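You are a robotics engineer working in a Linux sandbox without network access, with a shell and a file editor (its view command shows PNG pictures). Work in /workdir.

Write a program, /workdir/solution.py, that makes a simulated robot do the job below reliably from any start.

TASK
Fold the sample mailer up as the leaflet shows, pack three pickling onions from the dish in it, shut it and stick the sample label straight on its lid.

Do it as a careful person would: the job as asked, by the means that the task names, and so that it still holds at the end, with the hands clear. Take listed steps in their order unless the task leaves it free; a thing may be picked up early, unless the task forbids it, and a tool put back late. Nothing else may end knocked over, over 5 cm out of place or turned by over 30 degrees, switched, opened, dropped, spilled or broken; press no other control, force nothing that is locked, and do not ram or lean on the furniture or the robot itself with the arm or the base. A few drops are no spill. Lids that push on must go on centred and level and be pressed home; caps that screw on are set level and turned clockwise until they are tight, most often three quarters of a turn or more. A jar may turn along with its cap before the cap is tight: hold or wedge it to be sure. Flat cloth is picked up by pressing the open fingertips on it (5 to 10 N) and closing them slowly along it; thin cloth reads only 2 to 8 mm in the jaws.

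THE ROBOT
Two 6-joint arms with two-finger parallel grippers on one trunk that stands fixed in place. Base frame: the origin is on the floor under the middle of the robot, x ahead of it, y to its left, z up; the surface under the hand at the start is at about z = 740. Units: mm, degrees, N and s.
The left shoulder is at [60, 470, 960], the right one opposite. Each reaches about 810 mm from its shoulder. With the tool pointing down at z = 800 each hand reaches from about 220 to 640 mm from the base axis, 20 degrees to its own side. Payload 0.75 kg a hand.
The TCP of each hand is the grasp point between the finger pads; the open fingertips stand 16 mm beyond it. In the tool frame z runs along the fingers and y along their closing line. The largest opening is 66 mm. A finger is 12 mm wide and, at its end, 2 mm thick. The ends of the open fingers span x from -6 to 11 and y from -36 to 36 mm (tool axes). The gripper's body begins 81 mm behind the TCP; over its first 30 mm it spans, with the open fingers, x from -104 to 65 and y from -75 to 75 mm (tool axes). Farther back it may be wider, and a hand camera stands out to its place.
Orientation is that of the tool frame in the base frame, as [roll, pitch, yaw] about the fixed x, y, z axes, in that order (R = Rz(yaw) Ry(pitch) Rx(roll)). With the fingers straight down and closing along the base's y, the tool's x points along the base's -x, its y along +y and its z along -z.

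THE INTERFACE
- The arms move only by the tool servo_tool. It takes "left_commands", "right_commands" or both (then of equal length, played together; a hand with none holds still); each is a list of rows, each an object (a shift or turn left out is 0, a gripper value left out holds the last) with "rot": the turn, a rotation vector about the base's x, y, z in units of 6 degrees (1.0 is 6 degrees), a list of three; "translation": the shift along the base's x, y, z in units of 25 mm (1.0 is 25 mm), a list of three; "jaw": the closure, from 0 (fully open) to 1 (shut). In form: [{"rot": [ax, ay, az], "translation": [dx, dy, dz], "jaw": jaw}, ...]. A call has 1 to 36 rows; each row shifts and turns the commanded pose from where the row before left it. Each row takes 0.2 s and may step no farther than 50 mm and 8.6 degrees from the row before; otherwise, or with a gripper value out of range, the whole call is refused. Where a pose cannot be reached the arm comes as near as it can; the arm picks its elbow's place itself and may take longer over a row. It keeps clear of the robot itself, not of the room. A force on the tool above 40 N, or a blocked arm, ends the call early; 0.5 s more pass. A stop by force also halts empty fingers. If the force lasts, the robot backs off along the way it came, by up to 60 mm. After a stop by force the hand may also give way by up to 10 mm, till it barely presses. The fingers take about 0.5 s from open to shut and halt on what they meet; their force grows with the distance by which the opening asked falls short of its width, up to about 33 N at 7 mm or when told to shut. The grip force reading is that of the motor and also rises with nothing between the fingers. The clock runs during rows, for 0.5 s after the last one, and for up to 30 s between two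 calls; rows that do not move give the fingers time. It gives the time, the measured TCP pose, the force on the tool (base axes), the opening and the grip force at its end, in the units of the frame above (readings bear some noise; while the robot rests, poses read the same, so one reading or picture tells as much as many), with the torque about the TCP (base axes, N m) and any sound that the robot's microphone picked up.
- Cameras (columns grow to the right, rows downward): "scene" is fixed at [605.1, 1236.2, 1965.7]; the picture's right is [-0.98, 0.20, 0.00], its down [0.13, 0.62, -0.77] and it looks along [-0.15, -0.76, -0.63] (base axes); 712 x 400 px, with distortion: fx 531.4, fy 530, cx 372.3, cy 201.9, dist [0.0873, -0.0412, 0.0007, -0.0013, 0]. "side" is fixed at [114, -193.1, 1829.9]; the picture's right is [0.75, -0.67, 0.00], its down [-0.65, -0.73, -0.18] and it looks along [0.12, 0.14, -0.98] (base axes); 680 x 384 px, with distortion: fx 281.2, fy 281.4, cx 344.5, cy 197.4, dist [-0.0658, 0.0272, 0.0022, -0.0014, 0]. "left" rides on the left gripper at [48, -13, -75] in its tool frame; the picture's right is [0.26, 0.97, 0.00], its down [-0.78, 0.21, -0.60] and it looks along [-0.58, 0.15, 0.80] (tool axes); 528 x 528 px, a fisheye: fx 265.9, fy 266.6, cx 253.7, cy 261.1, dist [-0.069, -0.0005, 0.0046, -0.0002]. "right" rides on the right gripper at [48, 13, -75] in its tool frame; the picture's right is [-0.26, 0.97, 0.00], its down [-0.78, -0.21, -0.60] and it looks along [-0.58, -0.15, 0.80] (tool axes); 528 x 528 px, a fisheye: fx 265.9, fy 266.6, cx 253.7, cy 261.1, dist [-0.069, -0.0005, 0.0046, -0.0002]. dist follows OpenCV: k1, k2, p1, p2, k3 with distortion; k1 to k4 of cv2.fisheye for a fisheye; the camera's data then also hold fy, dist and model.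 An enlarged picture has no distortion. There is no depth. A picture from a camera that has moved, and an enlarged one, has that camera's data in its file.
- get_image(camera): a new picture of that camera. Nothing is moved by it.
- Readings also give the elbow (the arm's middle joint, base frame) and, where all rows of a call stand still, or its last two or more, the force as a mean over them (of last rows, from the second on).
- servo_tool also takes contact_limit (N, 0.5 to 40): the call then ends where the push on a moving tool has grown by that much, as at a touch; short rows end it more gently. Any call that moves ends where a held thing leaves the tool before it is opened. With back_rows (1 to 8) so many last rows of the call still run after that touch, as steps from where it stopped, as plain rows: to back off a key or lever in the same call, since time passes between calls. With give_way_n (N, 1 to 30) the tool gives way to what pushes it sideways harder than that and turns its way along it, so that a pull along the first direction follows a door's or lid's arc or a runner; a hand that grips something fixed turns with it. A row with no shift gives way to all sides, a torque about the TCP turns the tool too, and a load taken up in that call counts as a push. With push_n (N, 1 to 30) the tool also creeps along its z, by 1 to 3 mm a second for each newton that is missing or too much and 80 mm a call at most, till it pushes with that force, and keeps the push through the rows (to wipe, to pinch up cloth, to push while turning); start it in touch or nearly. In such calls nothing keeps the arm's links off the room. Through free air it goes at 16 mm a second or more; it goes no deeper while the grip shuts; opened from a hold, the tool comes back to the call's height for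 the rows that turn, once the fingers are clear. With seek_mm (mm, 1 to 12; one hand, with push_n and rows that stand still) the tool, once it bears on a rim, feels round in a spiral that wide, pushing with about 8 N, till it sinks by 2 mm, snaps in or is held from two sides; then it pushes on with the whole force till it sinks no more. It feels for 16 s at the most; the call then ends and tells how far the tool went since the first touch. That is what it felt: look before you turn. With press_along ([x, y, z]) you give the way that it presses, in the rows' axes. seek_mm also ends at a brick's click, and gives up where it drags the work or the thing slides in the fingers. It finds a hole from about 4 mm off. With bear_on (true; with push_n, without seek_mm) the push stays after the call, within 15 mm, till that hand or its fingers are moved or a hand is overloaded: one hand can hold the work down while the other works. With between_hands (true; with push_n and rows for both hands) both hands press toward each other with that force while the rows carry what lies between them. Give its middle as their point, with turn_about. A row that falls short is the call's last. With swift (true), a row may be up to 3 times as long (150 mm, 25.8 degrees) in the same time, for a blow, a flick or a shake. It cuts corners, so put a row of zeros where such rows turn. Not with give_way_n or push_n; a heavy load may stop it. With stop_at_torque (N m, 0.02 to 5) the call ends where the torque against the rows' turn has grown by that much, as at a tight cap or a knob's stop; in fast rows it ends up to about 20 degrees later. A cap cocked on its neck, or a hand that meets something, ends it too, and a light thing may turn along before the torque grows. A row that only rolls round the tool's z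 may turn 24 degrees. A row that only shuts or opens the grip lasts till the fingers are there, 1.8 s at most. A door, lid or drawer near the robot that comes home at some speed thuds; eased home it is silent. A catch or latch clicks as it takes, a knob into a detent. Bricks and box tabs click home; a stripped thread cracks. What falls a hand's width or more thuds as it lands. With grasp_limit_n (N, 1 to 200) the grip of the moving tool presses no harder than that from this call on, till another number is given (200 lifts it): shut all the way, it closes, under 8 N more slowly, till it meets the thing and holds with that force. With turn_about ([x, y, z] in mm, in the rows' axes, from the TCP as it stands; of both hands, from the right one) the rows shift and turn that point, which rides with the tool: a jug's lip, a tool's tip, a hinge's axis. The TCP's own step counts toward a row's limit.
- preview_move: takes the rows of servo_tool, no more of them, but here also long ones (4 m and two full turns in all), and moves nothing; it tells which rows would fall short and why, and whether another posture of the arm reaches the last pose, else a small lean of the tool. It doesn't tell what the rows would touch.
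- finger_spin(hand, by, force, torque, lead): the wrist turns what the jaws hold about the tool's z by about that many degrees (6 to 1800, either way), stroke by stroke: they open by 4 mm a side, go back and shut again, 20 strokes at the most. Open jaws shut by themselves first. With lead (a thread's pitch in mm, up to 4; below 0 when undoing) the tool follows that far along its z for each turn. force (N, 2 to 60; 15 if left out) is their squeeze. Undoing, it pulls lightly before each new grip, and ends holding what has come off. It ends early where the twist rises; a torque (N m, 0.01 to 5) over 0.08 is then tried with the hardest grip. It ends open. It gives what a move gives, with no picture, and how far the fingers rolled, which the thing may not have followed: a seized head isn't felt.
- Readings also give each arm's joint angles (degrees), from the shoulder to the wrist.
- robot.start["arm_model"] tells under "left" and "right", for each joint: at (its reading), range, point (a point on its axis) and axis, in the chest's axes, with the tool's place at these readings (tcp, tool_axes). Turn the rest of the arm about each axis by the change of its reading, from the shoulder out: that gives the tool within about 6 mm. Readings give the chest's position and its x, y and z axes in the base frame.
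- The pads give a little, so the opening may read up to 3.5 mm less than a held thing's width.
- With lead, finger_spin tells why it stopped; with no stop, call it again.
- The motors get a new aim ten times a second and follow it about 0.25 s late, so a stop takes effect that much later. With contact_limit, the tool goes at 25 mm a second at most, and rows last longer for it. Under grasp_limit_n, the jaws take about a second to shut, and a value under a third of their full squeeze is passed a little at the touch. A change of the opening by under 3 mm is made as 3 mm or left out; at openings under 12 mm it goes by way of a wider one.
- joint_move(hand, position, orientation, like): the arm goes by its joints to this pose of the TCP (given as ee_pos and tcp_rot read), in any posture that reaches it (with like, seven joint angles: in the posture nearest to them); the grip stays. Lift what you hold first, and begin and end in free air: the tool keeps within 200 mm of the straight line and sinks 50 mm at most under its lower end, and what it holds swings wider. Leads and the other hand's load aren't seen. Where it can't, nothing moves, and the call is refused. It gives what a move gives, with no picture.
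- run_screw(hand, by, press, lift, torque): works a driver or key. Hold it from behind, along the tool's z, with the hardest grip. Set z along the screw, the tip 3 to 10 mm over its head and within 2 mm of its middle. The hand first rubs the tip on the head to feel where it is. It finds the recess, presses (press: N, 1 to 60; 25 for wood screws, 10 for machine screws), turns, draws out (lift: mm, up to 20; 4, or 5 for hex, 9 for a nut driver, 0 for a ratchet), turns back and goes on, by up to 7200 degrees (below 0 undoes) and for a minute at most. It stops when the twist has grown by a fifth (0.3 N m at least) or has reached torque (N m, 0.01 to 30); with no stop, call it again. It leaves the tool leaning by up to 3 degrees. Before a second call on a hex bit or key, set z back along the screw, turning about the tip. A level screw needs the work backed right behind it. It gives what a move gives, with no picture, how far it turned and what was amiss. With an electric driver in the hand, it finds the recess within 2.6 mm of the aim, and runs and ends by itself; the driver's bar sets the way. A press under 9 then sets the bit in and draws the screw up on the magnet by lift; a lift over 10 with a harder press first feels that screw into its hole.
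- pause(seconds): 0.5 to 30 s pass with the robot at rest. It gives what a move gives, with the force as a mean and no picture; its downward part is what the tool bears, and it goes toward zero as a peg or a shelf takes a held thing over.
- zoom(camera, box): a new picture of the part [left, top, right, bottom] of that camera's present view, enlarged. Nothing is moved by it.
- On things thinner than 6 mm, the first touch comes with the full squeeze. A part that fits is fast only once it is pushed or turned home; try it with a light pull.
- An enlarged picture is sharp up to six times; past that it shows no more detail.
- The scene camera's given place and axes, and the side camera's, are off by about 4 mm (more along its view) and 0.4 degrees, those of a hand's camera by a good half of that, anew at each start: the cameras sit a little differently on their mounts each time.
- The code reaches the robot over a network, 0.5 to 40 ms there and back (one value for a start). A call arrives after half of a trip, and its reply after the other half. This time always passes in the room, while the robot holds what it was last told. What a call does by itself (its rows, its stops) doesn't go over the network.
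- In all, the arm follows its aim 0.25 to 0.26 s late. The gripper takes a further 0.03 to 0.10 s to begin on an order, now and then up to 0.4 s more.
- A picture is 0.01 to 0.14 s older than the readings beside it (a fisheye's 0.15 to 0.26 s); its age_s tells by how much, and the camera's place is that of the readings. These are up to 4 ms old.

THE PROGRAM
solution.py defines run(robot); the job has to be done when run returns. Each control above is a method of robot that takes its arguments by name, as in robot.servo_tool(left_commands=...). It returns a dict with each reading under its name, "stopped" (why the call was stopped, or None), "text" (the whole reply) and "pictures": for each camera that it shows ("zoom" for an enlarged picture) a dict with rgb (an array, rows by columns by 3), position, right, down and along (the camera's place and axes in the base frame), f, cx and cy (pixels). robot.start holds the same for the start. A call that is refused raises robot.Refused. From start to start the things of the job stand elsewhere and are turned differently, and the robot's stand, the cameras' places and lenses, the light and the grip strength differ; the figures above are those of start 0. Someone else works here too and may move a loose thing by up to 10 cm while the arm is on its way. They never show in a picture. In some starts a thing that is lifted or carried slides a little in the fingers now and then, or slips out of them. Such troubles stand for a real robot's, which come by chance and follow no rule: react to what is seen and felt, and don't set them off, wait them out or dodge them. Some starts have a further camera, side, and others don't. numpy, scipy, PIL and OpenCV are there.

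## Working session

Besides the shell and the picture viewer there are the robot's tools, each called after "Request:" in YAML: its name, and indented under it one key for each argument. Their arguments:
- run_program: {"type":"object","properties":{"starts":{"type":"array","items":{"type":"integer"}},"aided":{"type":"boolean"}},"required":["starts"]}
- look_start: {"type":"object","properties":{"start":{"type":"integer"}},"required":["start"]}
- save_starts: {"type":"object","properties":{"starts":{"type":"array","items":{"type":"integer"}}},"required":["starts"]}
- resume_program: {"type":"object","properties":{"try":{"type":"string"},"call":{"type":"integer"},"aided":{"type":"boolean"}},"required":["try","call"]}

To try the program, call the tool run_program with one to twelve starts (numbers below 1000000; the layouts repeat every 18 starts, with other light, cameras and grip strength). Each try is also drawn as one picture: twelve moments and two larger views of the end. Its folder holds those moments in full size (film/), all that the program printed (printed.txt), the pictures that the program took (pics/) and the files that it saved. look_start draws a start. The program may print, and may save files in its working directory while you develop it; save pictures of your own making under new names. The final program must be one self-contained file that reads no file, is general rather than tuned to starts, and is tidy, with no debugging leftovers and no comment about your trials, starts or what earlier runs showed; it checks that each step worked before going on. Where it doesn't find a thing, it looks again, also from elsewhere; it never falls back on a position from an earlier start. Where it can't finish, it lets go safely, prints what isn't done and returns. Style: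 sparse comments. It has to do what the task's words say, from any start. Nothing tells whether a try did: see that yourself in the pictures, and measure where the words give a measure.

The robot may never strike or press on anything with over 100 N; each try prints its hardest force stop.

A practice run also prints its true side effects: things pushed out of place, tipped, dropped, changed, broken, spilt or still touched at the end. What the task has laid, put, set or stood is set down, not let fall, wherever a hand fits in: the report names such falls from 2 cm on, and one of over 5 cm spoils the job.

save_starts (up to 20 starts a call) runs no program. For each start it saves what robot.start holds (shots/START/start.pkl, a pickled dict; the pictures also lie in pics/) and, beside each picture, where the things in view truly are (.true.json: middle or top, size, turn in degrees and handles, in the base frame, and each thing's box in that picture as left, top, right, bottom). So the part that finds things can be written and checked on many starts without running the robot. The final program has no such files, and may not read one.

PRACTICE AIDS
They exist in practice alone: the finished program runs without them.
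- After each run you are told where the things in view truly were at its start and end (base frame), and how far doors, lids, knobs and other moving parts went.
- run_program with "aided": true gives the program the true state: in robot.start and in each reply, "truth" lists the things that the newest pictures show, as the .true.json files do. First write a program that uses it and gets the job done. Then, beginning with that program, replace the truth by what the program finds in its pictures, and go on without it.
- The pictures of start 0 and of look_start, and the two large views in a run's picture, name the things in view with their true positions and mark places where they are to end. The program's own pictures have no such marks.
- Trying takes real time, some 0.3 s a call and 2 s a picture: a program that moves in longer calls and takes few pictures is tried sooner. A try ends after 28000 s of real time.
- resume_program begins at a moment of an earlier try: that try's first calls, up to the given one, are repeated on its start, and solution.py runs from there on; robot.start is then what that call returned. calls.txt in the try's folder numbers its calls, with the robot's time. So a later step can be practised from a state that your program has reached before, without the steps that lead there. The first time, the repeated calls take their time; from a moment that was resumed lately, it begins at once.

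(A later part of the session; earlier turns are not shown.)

```bash
cd /workdir && wc -l src/*.py && cat mk.sh && cat exp/dev.py && cat exp/e35.py
```

```text
   81 src/a_head.py
   68 src/b_cam.py
   91 src/c_model.py
  254 src/d_fit.py
   81 src/d_things.py
  223 src/e_arm.py
  118 src/f_rig.py
  292 src/g_job.py
  281 src/h_fold.py
  163 src/i_pack.py
   92 src/j_label.py
  167 src/k_run.py
 1911 total
#!/bin/bash
cd /workdir; cat src/*.py "$@" > solution.py; cat src/*.py > lib.py; python3 -c "import ast;ast.parse(open('solution.py').read())"

import pickle, os
LOG = None
def log(*a):
    global LOG
    if LOG is None:
        LOG = open('log.txt', 'w')
    print(*[np.round(x,1) if isinstance(x,(float,np.floating)) else x for x in a], file=LOG, flush=True)
np.set_printoptions(precision=1, suppress=True, linewidth=200)
TRUE_NAMES = {'front wall':'front','back wall':'back','lid':'lid','tuck flap':'tuck'}
for _s,_S in (('left','L'),('right','R')):
    for _a,_b in (('outer wall','outer'),('wall top','top'),('inner wall','inner'),('front ear','frontear'),('back ear','backear'),('lid wing','wing')):
        TRUE_NAMES[_s+' '+_a]=_b+_S
def truth(reply):
    out={}
    for t in reply.get('truth',[]):
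        if t['name']=='sample mailer': out['at']=(*t['centre'],t['yaw'],t['tilt']);out['tilt']=t['tilt']
        elif 'now' in t: out[TRUE_NAMES[t['name'][14:]]]=t['now']
    return out
def snap(g,tag,P=None,size=260,cams=('scene',),say=False):
    from PIL import Image
    out={}
    for cam in cams:
        if cam in ('left','right'):
            r=g.robot.get_image(camera=cam);im=r['pictures'][cam]['rgb']
        else:
            v=View(g.views[cam]);c=v.project(P);s=size*v.f[0]/np.linalg.norm(P-v.T[:3,3])
            h,w=v.rgb.shape[:2]
            box=[max(0,c[0]-s*.7),max(0,c[1]-s*.5),min(w,c[0]+s*.7),min(h,c[1]+s*.5)]
            r=g.robot.zoom(camera=cam,box=[int(b) for b in box]);im=r['pictures']['zoom']['rgb']
        im=np.ascontiguousarray(im);cv2.putText(im,tag,(5,18),0,.6,(255,255,0),1,cv2.LINE_AA)
        snap.n=getattr(snap,'n',0)+1
        os.makedirs('snap',exist_ok=True);Image.fromarray(im).save(f'snap/{snap.n:03d}_{tag}_{cam}.png')
        out.update(truth(r))
    if say: log('  ',tag,out)
    return out
def save(g,M,name):
    r=g.robot;g.robot=None
    def flat(o): return {k:v for k,v in o.__dict__.items()}
    pickle.dump(dict(views=g.views,M=flat(M),src={k:flat(v) for k,v in g.sources.items()}),open(name+'.pkl','wb'))
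    g.robot=r;log('saved',name,'t',g.reply['time'])
def restore(robot,path):
    d=pickle.load(open(path,'rb'))
    g=Rig.__new__(Rig);g.robot=robot;g.clicks=0;g.views=d['views'];g.sources={}
    for k,v in d['src'].items():
        c=Hand if k in('left','right') else FixedCamera
        o=c.__new__(c);o.__dict__.update(v);g.sources[k]=o
    g.left,g.right=g.sources['left'],g.sources['right'];g.hands=(g.left,g.right)
    M=Mailer(0,0,0);M.__dict__.update(d['M']);M.angles.setdefault('tilt',0.0);g.fixed={n:View(p) for n,p in g.views.items() if n not in('left','right')}
    g.wait()
    return g,M
TIP=vec(2,0,17)
def tipat(M,p,z,x,tip=TIP):
    R=aim(vec(*z),vec(*x));return M.T@pose(R,vec(*p)-R@tip)
def tip(M,h,tip=TIP): return apply(inv(M.T)@h.T,tip)
def mf(M,h): return M.T[:3,:3].T@h.force
def follow(g,M,T0):
    """dev: shift M by the true change of place since T0 (truth 'at')"""
    a=truth(g.reply).get('at')
    if a is None: return T0
    M.place=M.place+vec(a[0]-T0[0],a[1]-T0[1],a[3]-T0[3]);return a
BODY={'rail':((-25,-77,-112),(25,77,-82)),'cam':((40,-32,-100),(65,32,-75)),'lump':((-104,-27,-150),(-30,27,-105)),'wrist':((-35,-35,-235),(35,35,-112))}
def _pts(lo,hi):
    g=np.stack(np.meshgrid(*[np.linspace(a,b,max(2,int((b-a)/12)+1)) for a,b in zip(lo,hi)],indexing='ij'),-1).reshape(-1,3)
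    return g[np.any((g==lo)|(g==hi),1)]
BPTS=np.vstack([_pts(*b) for b in BODY.values()])
def bdist(T,P):
    q=apply(inv(T),P);best=(1e9,'',0)
    for n,(lo,hi) in BODY.items():
        d=np.maximum(lo-q,q-hi);d=np.linalg.norm(np.maximum(d,0),axis=1)+np.minimum(d.max(1),0)
        if d.min()<best[0]: best=(d.min(),n,d.argmin())
    return best
def near_things(b,limit=12):
    g=b.rig;out=[];M=b.mailer.copy();M.angles.update({k:v for k,v in getattr(b,'seen',{}).items() if k!='at'})
    F=M.frames()[EDGE_PANEL];E=np.einsum('kij,kj->ki',F[:,:3,:3],EDGE_AT)+F[:,:3,3]
    for h in g.hands:
        P=apply(h.T,BPTS);n=h.name[0]
        d=np.maximum(P[:,0]-175,np.maximum(P[:,2]-850,805-P[:,2])).min()
        if d<limit: out.append(f'{n}:platform {d:.0f}')
        if P[:,2].min()-TABLE<limit: out.append(f'{n}:table {P[:,2].min()-TABLE:.0f}')
        d,part,k=bdist(h.T,E)
        if d<limit: out.append(f'{n}:{part}-{list(PANELS)[EDGE_PANEL[k]]} {d:.0f}')
    d=bdist(g.left.T,apply(g.right.T,BPTS))
    if d[0]<40: out.append(f'hands {d[0]:.0f}')
    return ' '.join(out)
def rep(b,tag,*names,pic=None,cams=('scene',),size=330):
    """dev: log truth; pic -> snapshot"""
    if not hasattr(b,'seen'): b.seen={}
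    b.seen.update(truth(b.rig.reply))
    if 'side' in b.rig.views and names and getattr(b,'fresh',0): b.seen.update(truth(b.rig.robot.get_image(camera='side')))
    if pic is not None: b.seen.update(snap(b.rig,tag,apply(b.mailer.T,pic),size,cams))
    log(tag,' '.join(f'{n[:1] if len(n)<7 else n}{b.seen.get(n,np.nan):.0f}' for n in names),'at',[int(a) for a in b.seen.get('at',[])[:4] if not 700<a<800],near_things(b))
def sync(b):
    """dev: place the model by the truth"""
    for c in ('scene','side'):
        if c in b.rig.views: b.seen.update(truth(b.rig.robot.get_image(camera=c)))
    a=b.seen['at'];b.mailer.place=vec(a[0],a[1],a[3])+b.bias
    b.mailer.angles.update({k:v for k,v in b.seen.items() if k!='at'})
def load(robot,path,cls):
    g,M=restore(robot,path);b=cls(g,M);b.seen={}
    d=pickle.load(open(path,'rb'))
    b.bias=d.get('bias',0);b.__dict__.update(d.get('extra',{}))
    begin(b)
    if not b.around: b.around={'dish':box_points((250,250,740),(450,300,786)),'feeder':box_points((290,-500,740),(420,-395,816)),'leaflet':box_points((620,-150,740),(660,150,950))}
    return b
def keep(b,name):
    save(b.rig,b.mailer,name);d=pickle.load(open(name+'.pkl','rb'));d['bias']=0
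    d['extra']={k:v for k,v in b.__dict__.items() if k not in('rig','mailer','seen','bias')};pickle.dump(d,open(name+'.pkl','wb'))
def where(b,h,tag,T=None,pic=None):
    T=h.aimed if T is None else T
    t=truth(b.rig.reply);at=t.pop('at',[])
    log('   ',tag,'err',b.mailer.T[:3,:3].T@(h.T-T)[:3,3],'w',h.width,'g',b.rig.reply.get(h.name+'_grasp_force'),[int(a) for a in at],' '.join(f'{k}={v:.0f}' for k,v in t.items() if abs(v)>1.5 and k[:3] in('inn','top','out','win')))
    if getattr(b,'pics',0): snap(b.rig,tag,h.T[:3,3],90,b.pics)
def ears(b):
    r=b.rig.robot.get_image(camera='side' if 'side' in b.rig.views else 'scene')
    log('   ears',{t['name'][14:-4]:(t['centre'][2]-740,t['now']) for t in r['truth'] if t['name'].endswith(' ear')})
def close_up(b,cam,P,half,tag):
    from PIL import Image
    g=b.rig;s=g.shot(cam);P=apply(b.mailer.T,P);c=s.project(P);r=half*s.f[0]/np.linalg.norm(P-s.T[:3,3])
    rr=g.robot.zoom(camera=cam,box=[int(max(0,c[0]-r)),int(max(0,c[1]-r)),int(min(527,c[0]+r)),int(min(527,c[1]+r))]);im=np.ascontiguousarray(rr['pictures']['zoom']['rgb'])
    cv2.putText(im,tag,(5,18),0,.6,(255,255,0),1,cv2.LINE_AA);snap.n=getattr(snap,'n',0)+1
    os.makedirs('snap',exist_ok=True);Image.fromarray(im).save(f'snap/{snap.n:03d}_{tag}_{cam}.png')
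def sounds(g): return [l for l in g.reply['text'].split('\n') if 'sound' in l.lower() or 'click' in l]
def heard(r):
    if r.get('heard'): log('HEARD',r['heard'])

FRESH={}
def seen(r):
    FRESH.update(truth(r));return r
def looked(b,shots,names):
    M=b.mailer;t=dict(FRESH);FRESH.clear();a=t.get('at');looked.n=getattr(looked,'n',0)+1
    if not hasattr(b,'seen'): b.seen={}
    b.seen.update(t)
    import traceback;st=[f.name for f in traceback.extract_stack() if f.filename.endswith('solution.py')]
    off=[f'{k}={M.angles[k]:.0f}/{t.get(k,np.nan):.0f}'+(f'~{M.doubt[k]:.0f}' if k in names else '') for k in M.angles if k in names or abs(M.angles[k]-t.get(k,M.angles[k]))>5]
    log(f'look{looked.n}',st[-3],M.place.round().astype(int),'err',M.place-vec(a[0],a[1],a[3]) if a else '?','sup %.0f'%M.support,*off)
    os.makedirs('looks',exist_ok=True)
    pickle.dump(dict(M=M.__dict__,t=t,shots=[{k:(cv2.imencode('.png',v)[1] if k=='rgb' else v) for k,v in s.__dict__.items() if k in('rgb','T','f','c','k','fisheye','start','pivot','basis','sigma','error','given','state')}|{'src':[n for n,v in b.rig.sources.items() if v is s.source][0]} for s in shots],src={k:v.__dict__ for k,v in b.rig.sources.items()}),open(f'looks/{looked.n}.pkl','wb'))
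def trace():
    import traceback,sys
    return '>'.join(f.name for f in traceback.extract_tb(sys.exc_info()[2])[1:])
TIMES={}
class Timed:
    def __init__(s,r): s.r=r;s.start=r.start;s.Refused=r.Refused
    def __getattr__(s,n):
        import time
        def f(**k):
            t=time.time();out=getattr(s.r,n)(**k);e=TIMES.setdefault(n,[0,0]);e[0]+=1;e[1]+=time.time()-t;return out
        return f
def begin(b):
    import time
    b.rig.views=getattr(b.rig,'views',None) or b.rig.robot.start['pictures'];b.seen={};b.rig.robot=Timed(b.rig.robot);begin.t=time.time()
def times():
    import time
    log('TIMES %.0f cpu %.0f'%(time.time()-begin.t,time.process_time()),{k:(n,round(t)) for k,(n,t) in TIMES.items()})
def mark(b,step):
    name=getattr(step,'__name__',None) or step.func.__name__+suffix(step.args[0])
    b.n=getattr(b,'n',0)+1;log('==',b.n,name);keep(b,'s%d'%b.n)
def finish(b):
    times();log('END t',b.rig.reply['time']);label_state(b,'end',b.mailer.T)
    log(b.seen);snap(b.rig,'end',apply(b.mailer.T,(0,0,50)),300,tuple(b.rig.fixed))
def label_state(b,tag,F):
    h=b.rig.right
    t=[t for c in ('right','left','scene') for t in b.rig.robot.get_image(camera=c).get('truth',[]) if t['name']=='sample label'][:1]
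    log('  label',tag,F[:3,:3].T@(h.T-h.aimed)[:3,3],h.width,[(apply(inv(F),k['centre']),round(wrap(k['yaw']-np.degrees(np.arctan2(F[1,0],F[0,0])))),k['tilt'],k['foot_top_z']) for k in t],near_things(b))

def run(robot):
    b=load(robot,'/workdir/runs/112_start0/s11.pkl',Job)
    b.side_wall(-1);b.withdraw(False);b.look(outerL=(0,95));times()
```

```bash
cd /workdir && cat src/h_fold.py
```

```text
def suffix(side):
    return "R" if side > 0 else "L"


def arc(a, r):
    """A point at that angle and distance from a side wall's foot."""
    return 98.3 + r * cos(a), 1.5 + r * sin(a)


class Folder(Bench):
    """The folds of the leaflet. Creases spring back by nearly half, so each is bent well past square."""

    def steady(self, side):
        """Holds the mailer by its base, between the raised walls."""
        self.hold(side, (36, -5), lean(23, -15), vec(0.15, 1, 0), height=90)

    def pin_base(self, gap=6):
        """Holds the base near the back wall, where the front wall won't reach."""
        self.hold(-1, (-28, 30), lean(28), vec(0.1, 1, 0), height=90, gap=gap)

    def pin_strip(self):
        """Holds the mailer by its flat left strip, clear of the walls that fold over the base."""
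        self.hold(-1, (189, 8), lean(25, 17), facing(25, 17, 90), height=100)

    def wall_pose(self, end, a, r, u, roll, heading=0.0, tilt=58.0, force=0.0, gap=66.0):
        """The right hand's lower finger outside the back (end 1) or front wall, at an angle and a distance from its foot."""
        flip, out, inward = vec(1, end, 1), vec(0, cos(a), sin(a)), vec(0, -sin(a), cos(a))
        T = self.tool(1, flip * (vec(u, 56.5, 1.5) + r * out - 2 * inward), flip * lean(tilt, heading),
                      vec(0, -cos(roll), -end * sin(roll)), flip * vec(0, sin(roll), -cos(roll)), gap)
        return T, 1 - gap / 66, self.along(1, force * flip * inward)

    def bear(self, at, radius, angle):
        """Presses a wall down till the finger has truly come to an angle, or pushes as hard as it safely can."""
        hand = self.hand(1)
        for a in range(150, 180, 3):
            stopped = self.rig.move({hand: [at(a)]}, speed=4)
            reached = a + np.degrees((hand.T - hand.aimed)[:3, 3] @ unit(at(a)[2]) / radius)
            log("   touch bear", a, reached, np.linalg.norm(hand.force))
            if stopped or reached > angle or np.linalg.norm(hand.force) > 30:
                break
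        log("bear", a, reached, np.linalg.norm(hand.force))

    def lift_back(self):
        """Bends the lid's right wing off the table, slips a finger under it, and raises lid and back wall."""
        rig, hand, at = self.rig, self.hand(1), partial(self.wall_pose, 1)
        self.travel({hand: (self.tool(1, vec(150, 60, 70), lean(10)), 0)})
        self.hold(-1, (30, 180), lean(35), force=14)
        for v in (187, 184, 190):
            self.scoop(1, (87.3, v), (1, 0), 55.2, 30, 4.5)
            self.look(wingR=(0, 20))
            if self.angle("wingR") > 4.5:
                break
        self.lift_off(-1)
        self.hold(-1, (51, -12), lean(46, -15), facing(46, -15, 12))
        self.go(1, at(3, 130, 160, 0)[0], 0)
        rig.move({hand: [at(1.5, 130, 150, 0), at(1.5, 130, 130, 0), at(4, 130, 110, 0)]}, speed=6)
        rig.move({hand: [at(12, 128, 95, 10), at(25, 125, 82, 25), at(45, 120, 75, 45, 5), at(70, 115, 70, 70, 10),
                         at(98, 110, 70, 90, 12)]}, speed=6, spin=4)
        self.expect(back=48)
        rig.move({hand: [at(70, 115, 70, 70, 10), at(40, 120, 70, 50, 5)]}, speed=8)
        rig.fly({hand: [at(38, 115, 175, 50, 5)]}, speed=15)
        self.lift_off(-1)
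        self.look(back=(0, 70))
        if self.angle("back") < 30:
            raise Failed("the finger missed the lid")

    def behind_back(self, u):
        a = self.mailer.angles["back"] - 14
        return self.wall_pose(1, a, 108, u, a + 10, 8)

    def straddle_back(self, u):
        """Brings the right hand's fingers to either side of the lid."""
        self.go(1, self.behind_back(180)[0], 0)
        self.rig.fly({self.hand(1): [self.behind_back(u)]}, speed=15)

    def crease_back(self, hard):
        """Turns the back wall over toward the base, and presses it if it is to stand upright."""
        rig, hand, at = self.rig, self.hand(1), partial(self.wall_pose, 1)
        self.straddle_back(70)
        over = [at(95, 96, 70, 90, 12), at(120, 84, 72, 100, 25, 52, 1), at(140 if hard else 130, 73, 76, 106, 33, 47, 2)]
        self.expect(back=130)
        rig.move({hand: over}, speed=6, spin=4)
        if hard:
            self.bear(lambda a: at(a, 68, 76, 106, 35, 46, 5), 68, 153)
        rep(self, 'over', 'wingR', 'backearR', 'lid', 'back')
        self.expect(back=85 if hard else 65)
        rig.move({hand: [(T, 0, np.zeros(3)) for T, _, _ in over[::-1]] + [self.behind_back(u) for u in (70, 180)]}, speed=10)

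    def rock(self):
        """Tips the mailer back by its lid, which lifts all of its front off the table. Tells the way back."""
        rig, hand = self.rig, self.hand(-1)

        def at(a):
            return self.tool(-1, vec(55, 50.5 + 130 * cos(a), 1.5 + 130 * sin(a)), lean(40, -50), facing(40, -50, -90))

        first = self.mailer.angles["back"]
        self.go(-1, at(first + 9), 1, 120)
        self.confirm()
        a = first - 16
        for _ in range(5):
            rig.move({hand: [at(a)]}, speed=5)
            self.expect(back=a - 4)
            self.look(back=(a - 14, first), tilt=(0, 28))
            if 12.5 < self.mailer.angles["tilt"] < 21:
                return [at(a + 12), at(first + 12)]
            a = max(a + self.mailer.angles["tilt"] - 17, 25)
        raise Failed("the mailer won't tip back")

    def lift_front(self):
        """Slips a finger under the tipped front wall, presses the base back down and raises the wall."""
        rig, hand, at = self.rig, self.hand(1), partial(self.wall_pose, -1)
        release = self.rock()
        self.go(1, at(18, 56, 156, 3, 0, 62)[0], 0)
        rig.move({hand: [at(20, 48, 110, 8, 0, 66), at(22, 45, 78, 14, 0, 66)]}, speed=10)
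        rep(self, 'under', 'front', 'back')
        rig.move({self.hand(-1): release}, speed=8)
        rep(self, 'released', 'front', 'back')
        self.expect(back=self.mailer.angles["back"] + self.mailer.angles["tilt"], tilt=0)
        self.pin_base(20)
        rep(self, 'pressed', 'front', 'back', 'frontearR')
        self.look(front=(0, 40), frontearR=(0, 40), back=(45, 80))
        rig.move({hand: [at(30, 46, 76, 28, 0, 65), at(45, 48, 74, 45, 5, 62)]}, speed=5, spin=4)

    def straddle_front(self):
        at, a = partial(self.wall_pose, -1), min(self.mailer.angles["front"] - 18, 62)
        self.go(1, at(a, 85, 72, a + 14, 5)[0], 0, 110)
        self.rig.fly({self.hand(1): [at(a, 50, 72, a + 14, 5)]}, speed=12)

    def crease_front(self):
        """Turns the front wall, which the right hand straddles, over onto the base and presses it."""
        rig, hand, at = self.rig, self.hand(1), partial(self.wall_pose, -1)
        over = [at(70, 50, 72, 72, 10), at(95, 50, 72, 88, 12), at(120, 51, 72, 84, 16, 54, 1, 50), at(140, 52, 72, 78, 18, 49, 3, 40)]
        self.expect(front=145)
        rig.move({hand: over}, speed=5, spin=4)
        self.bear(lambda a: at(a, 53, 72, 76, 18, 48, 5, 40), 53, 150)
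        rep(self, 'over', 'front', 'back', 'frontearR')
        self.expect(front=86)
        rig.move({hand: [(T, jaw, np.zeros(3)) for T, jaw, _ in over[:0:-1]] + [at(66, r, 72, 80, 5) for r in (50, 90)]}, speed=10)

    def ear(self, side, end, force):
        """end is 1 at the back wall and -1 at the front wall."""
        rig, hand = self.rig, self.hand(side)
        name = ("back" if end > 0 else "front") + "ear" + suffix(side)

        def at(a, r, w, force=0.0):
            out, inward = vec(cos(a), -end * sin(a), 0), vec(-sin(a), -end * cos(a), 0)
            tip = vec(95, end * 58.5, w) + r * out - (3 + 6 * abs(cos(a))) * inward
            tilt, heading = np.interp(a, (-55, -20), (53, 46)), np.interp(a, (30, 110), (-10, -17 - 7 * end))
            T = self.tool(side, tip, lean(tilt, heading), facing(tilt, heading, 0))
            return T, 1, self.along(side, force * (inward - 0.3 * Z))

        first = self.mailer.angles[name] - 24
        self.go(side, at(first, 50, 70)[0], 1, height=70)
        rig.fly({hand: [at(first, 44, 36)[0]]})
        self.expect(**{name: 130})
        path = [at(a, r, w, 0.02 * a) for a, r, w in ((0, 42, 30), (30, 42, 24), (55, 40, 18), (80, 38, 13), (105, 38, 11), (130, 38, 11))
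                if a > first]
        rig.move({hand: path + [at(150 + force, 38, 11, force)]}, speed=6)
        rig.wait(1)
        rep(self, name, name, 'front', 'back')
        self.expect(**{name: 84})
        rig.move({hand: [at(a, r, w) for a, r, w in ((125, 40, 12), (100, 42, 16), (70, 48, 25), (45, 57, 42), (35, 62, 70))]}, speed=10)
        self.look(**{name: (0, 100), "back" if end > 0 else "front": (65, 95)})

    def right_up(self):
        """Folding the ears leaves the walls leaning out; a nudge brings them back to where they were creased."""
        rig, hand = self.rig, self.hand(1)

        def front(a, force=0.0):
            return self.tool(1, vec(62, -60.5 - 52 * cos(a), 52 * sin(a)), lean(20, -40)), 1, self.along(1, force * Y)

        clear = self.mailer.angles["front"] - 22
        self.go(1, front(clear)[0], 1, 90)
        rig.move({hand: [front(86, 2), front(clear)]}, speed=4)
        self.expect(front=85)
        self.straddle_back(70)
        rig.move({hand: [self.wall_pose(1, 97, 100, 70, 90, 12)]}, speed=6, spin=4)
        rep(self, 'nudged', 'front', 'back')
        self.expect(back=85)
        rig.move({hand: [self.behind_back(70), self.behind_back(180)]}, speed=10)

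    def roll_pose(self, side, u, w, tilt, gap, pitch=0.0, inward=0.0, down=0.0):
        """The tip of the finger that is nearer the mailer's middle; the jaws lie across a side wall."""
        T = self.tool(side, vec(u, pitch / 3 - 5, w), turn(X, pitch) @ lean(tilt), -Y, -X, gap)
        return T, 1 - gap / 66, self.along(side, -vec(inward, 0, down))

    def loosen(self, side):
        """Bends a side strip off the table and sweeps it upright once."""
        rig, hand, s = self.rig, self.hand(side), suffix(side)
        for v in (0, -5, 5, 0):
            self.scoop(side, (166.6, v), (1, 0), 67.7, 66, 4.5, height=75)
            self.look(**{"inner" + s: (0, 50), "top" + s: (0, 30)})
            if self.mailer.angles["inner" + s] + self.mailer.angles["top" + s] > 22:
                break
        else:
            raise Failed("a side wall won't come off the table")

        def ramp(u, w, tilt, force=0):
            return self.tool(side, vec(u, 0, w), lean(tilt), -Y, X), 0, self.along(side, -force * X)

        rig.fly({hand: [ramp(238, 55, 12), ramp(232, 14, 16)]})
        rig.move({hand: [ramp(207, 14, 28, 1)] + [ramp(*arc(a, 100), 28, 1) for a in range(15, 91, 15)]}, speed=6)
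        rep(self, 'swept', 'outer' + s, 'top' + s, 'inner' + s)
        rig.move({hand: [ramp(*p) for p in ((*arc(70, 106), 25), (170, 95, 20), (200, 140, 15), (235, 140, 15))]}, speed=14)
        self.look(**{"outer" + s: (0, 50), "inner" + s: (10, 60)})

    def roll(self, side):
        """Rolls a loosened strip over the ears, till its inner wall hangs between the fingers."""
        rig, hand, s = self.rig, self.hand(side), suffix(side)
        N = ('outer' + s, 'top' + s, 'inner' + s, 'front', 'back')

        def path(*points):
            return {hand: [self.roll_pose(side, *p) for p in points]}

        if self.angle("outer" + s) < 44:
            rig.fly(path((225, 130, 25, 30), (215, 62, 38, 30), (195, 52, 38, 30), (*arc(28, 88), 38, 30)), within=1.5)
            rep(self, 'out', *N)
            rig.move(path((*arc(40, 74), 38, 30, 0, 1), (*arc(60, 74), 38, 45, 0, 1), (*arc(80, 74), 33, 58, 0, 2),
                          (97, 75, 30, 58, 0, 3)), speed=4, spin=4)
            # Pressing close to the inner crease makes the top crease give instead.
            for p in ((93, 74, 30, 58, 0, 3, 2), (90, 71, 30, 58, 0, 3, 4), (88, 67, 28, 58, 5, 2, 5),
                      (87, 63, 25, 58, 10, 1, 5), (86, 58, 20, 58, 16, 0, 4)):
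                rig.move(path(p, p), speed=3, spin=4)
        else:
            self.go(side, *self.roll_pose(side, 110, 135, 38, 66)[:2], 110)
            rig.fly(path((100, 92, 38, 66)), within=1.5)
            rep(self, 'again', *N)
            rig.move(path((78, 90, 38, 66, 0, 1), (60, 86, 36, 66, 0, 2), (47, 80, 33, 66, 5, 2)), speed=4, spin=4)
            rep(self, 'again', *N)
            rig.move(path((50, 58, 20, 56, 18, 1)), speed=4, spin=4)
        rep(self, 'break', *N)
        rig.move(path(*[(76, 50, 14, 50, 22)][:self.angle("outer" + s) < 44], (60, 34, 10, 48, 26), (56, 18, 10, 48, 26)), speed=4, spin=4)
        rep(self, 'wide', *N)
        rig.clicks = 0
        for u, tilt, gap in ((62, 8, 38), (72, 6, 28), (80, 5, 20), (87, 4, 13), (91, 4, 4)):
            rig.move(path(*[(u, 17, tilt, gap, 26)] * 3), speed=4, grasp_limit_n=12)
        rep(self, 'pinch %.0f' % hand.width, *N)

    def click(self, side):
        """Rocks the closed fingers so that the inner one drags the inner wall down, till its tabs click home."""
        rig, hand, s = self.rig, self.hand(side), suffix(side)
        N = ('outer' + s, 'top' + s, 'inner' + s, 'front', 'back')

        def path(*points):
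            return {hand: [self.roll_pose(side, *p) for p in points]}

        for down in (8, 11, 14, 14):
            if rig.clicks:
                break
            rig.move(path(*[(91, 17, 4, 0, 26, 0, 3)] * 3), grasp_limit_n=200)
            rep(self, 'hard %.0f %s' % (hand.width, hand.force), *N)
            for tilt in (0, -4, -8, -12):
                rig.move(path(*[(91, 15, tilt, 0, 26, 0, down)] * 2), spin=2)
                rep(self, 'rock %.0f %s' % (hand.width, hand.force), *N)
                if rig.clicks:
                    break
            rig.move(path(*[(86, 17, -3, 16, 26)] * 3, *[(86, 17, 4, 16, 26)] * 2))
            rep(self, 'eased %.0f' % hand.width, *N)
        rig.move(path(*[(80, 17, 0, 32, 26)] * 4, (80, 95, 0, 32, 26)), speed=8, grasp_limit_n=200)
        rep(self, 'off', *N)
        self.expect(**{"outer" + s: 90, "top" + s: 82, "inner" + s: 98})

    def carry(self, place):
        """Takes the mailer by its finished left wall and slides it to a place."""
        rig, hand = self.rig, self.hand(-1)
        self.go(-1, *self.roll_pose(-1, 74, 90, 0, 40, 26)[:2], 110)
        self.confirm()
        rig.fly({hand: [self.roll_pose(-1, 74, 30, 0, 40, 26)]}, within=1.5)
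        rig.move({hand: [self.roll_pose(-1, 92, 30, 0, 4, 26)] * 5}, grasp_limit_n=15)
        self.slide(place)

    def slide(self, place):
        self.mailer.place = place
        self.rig.fly({self.hand(-1): [self.roll_pose(-1, 92, 30, 0, 4, 26)]}, speed=15, within=1.5)

    def let_go(self):
        rig, hand = self.rig, self.hand(-1)
        rig.move({hand: [(hand.aimed, None, np.zeros(3))] + [self.roll_pose(-1, 74, 30, 0, 40, 26)] * 3}, grasp_limit_n=200)
        rig.fly({hand: [self.roll_pose(-1, 74, 95, 0, 40, 26)]})
```

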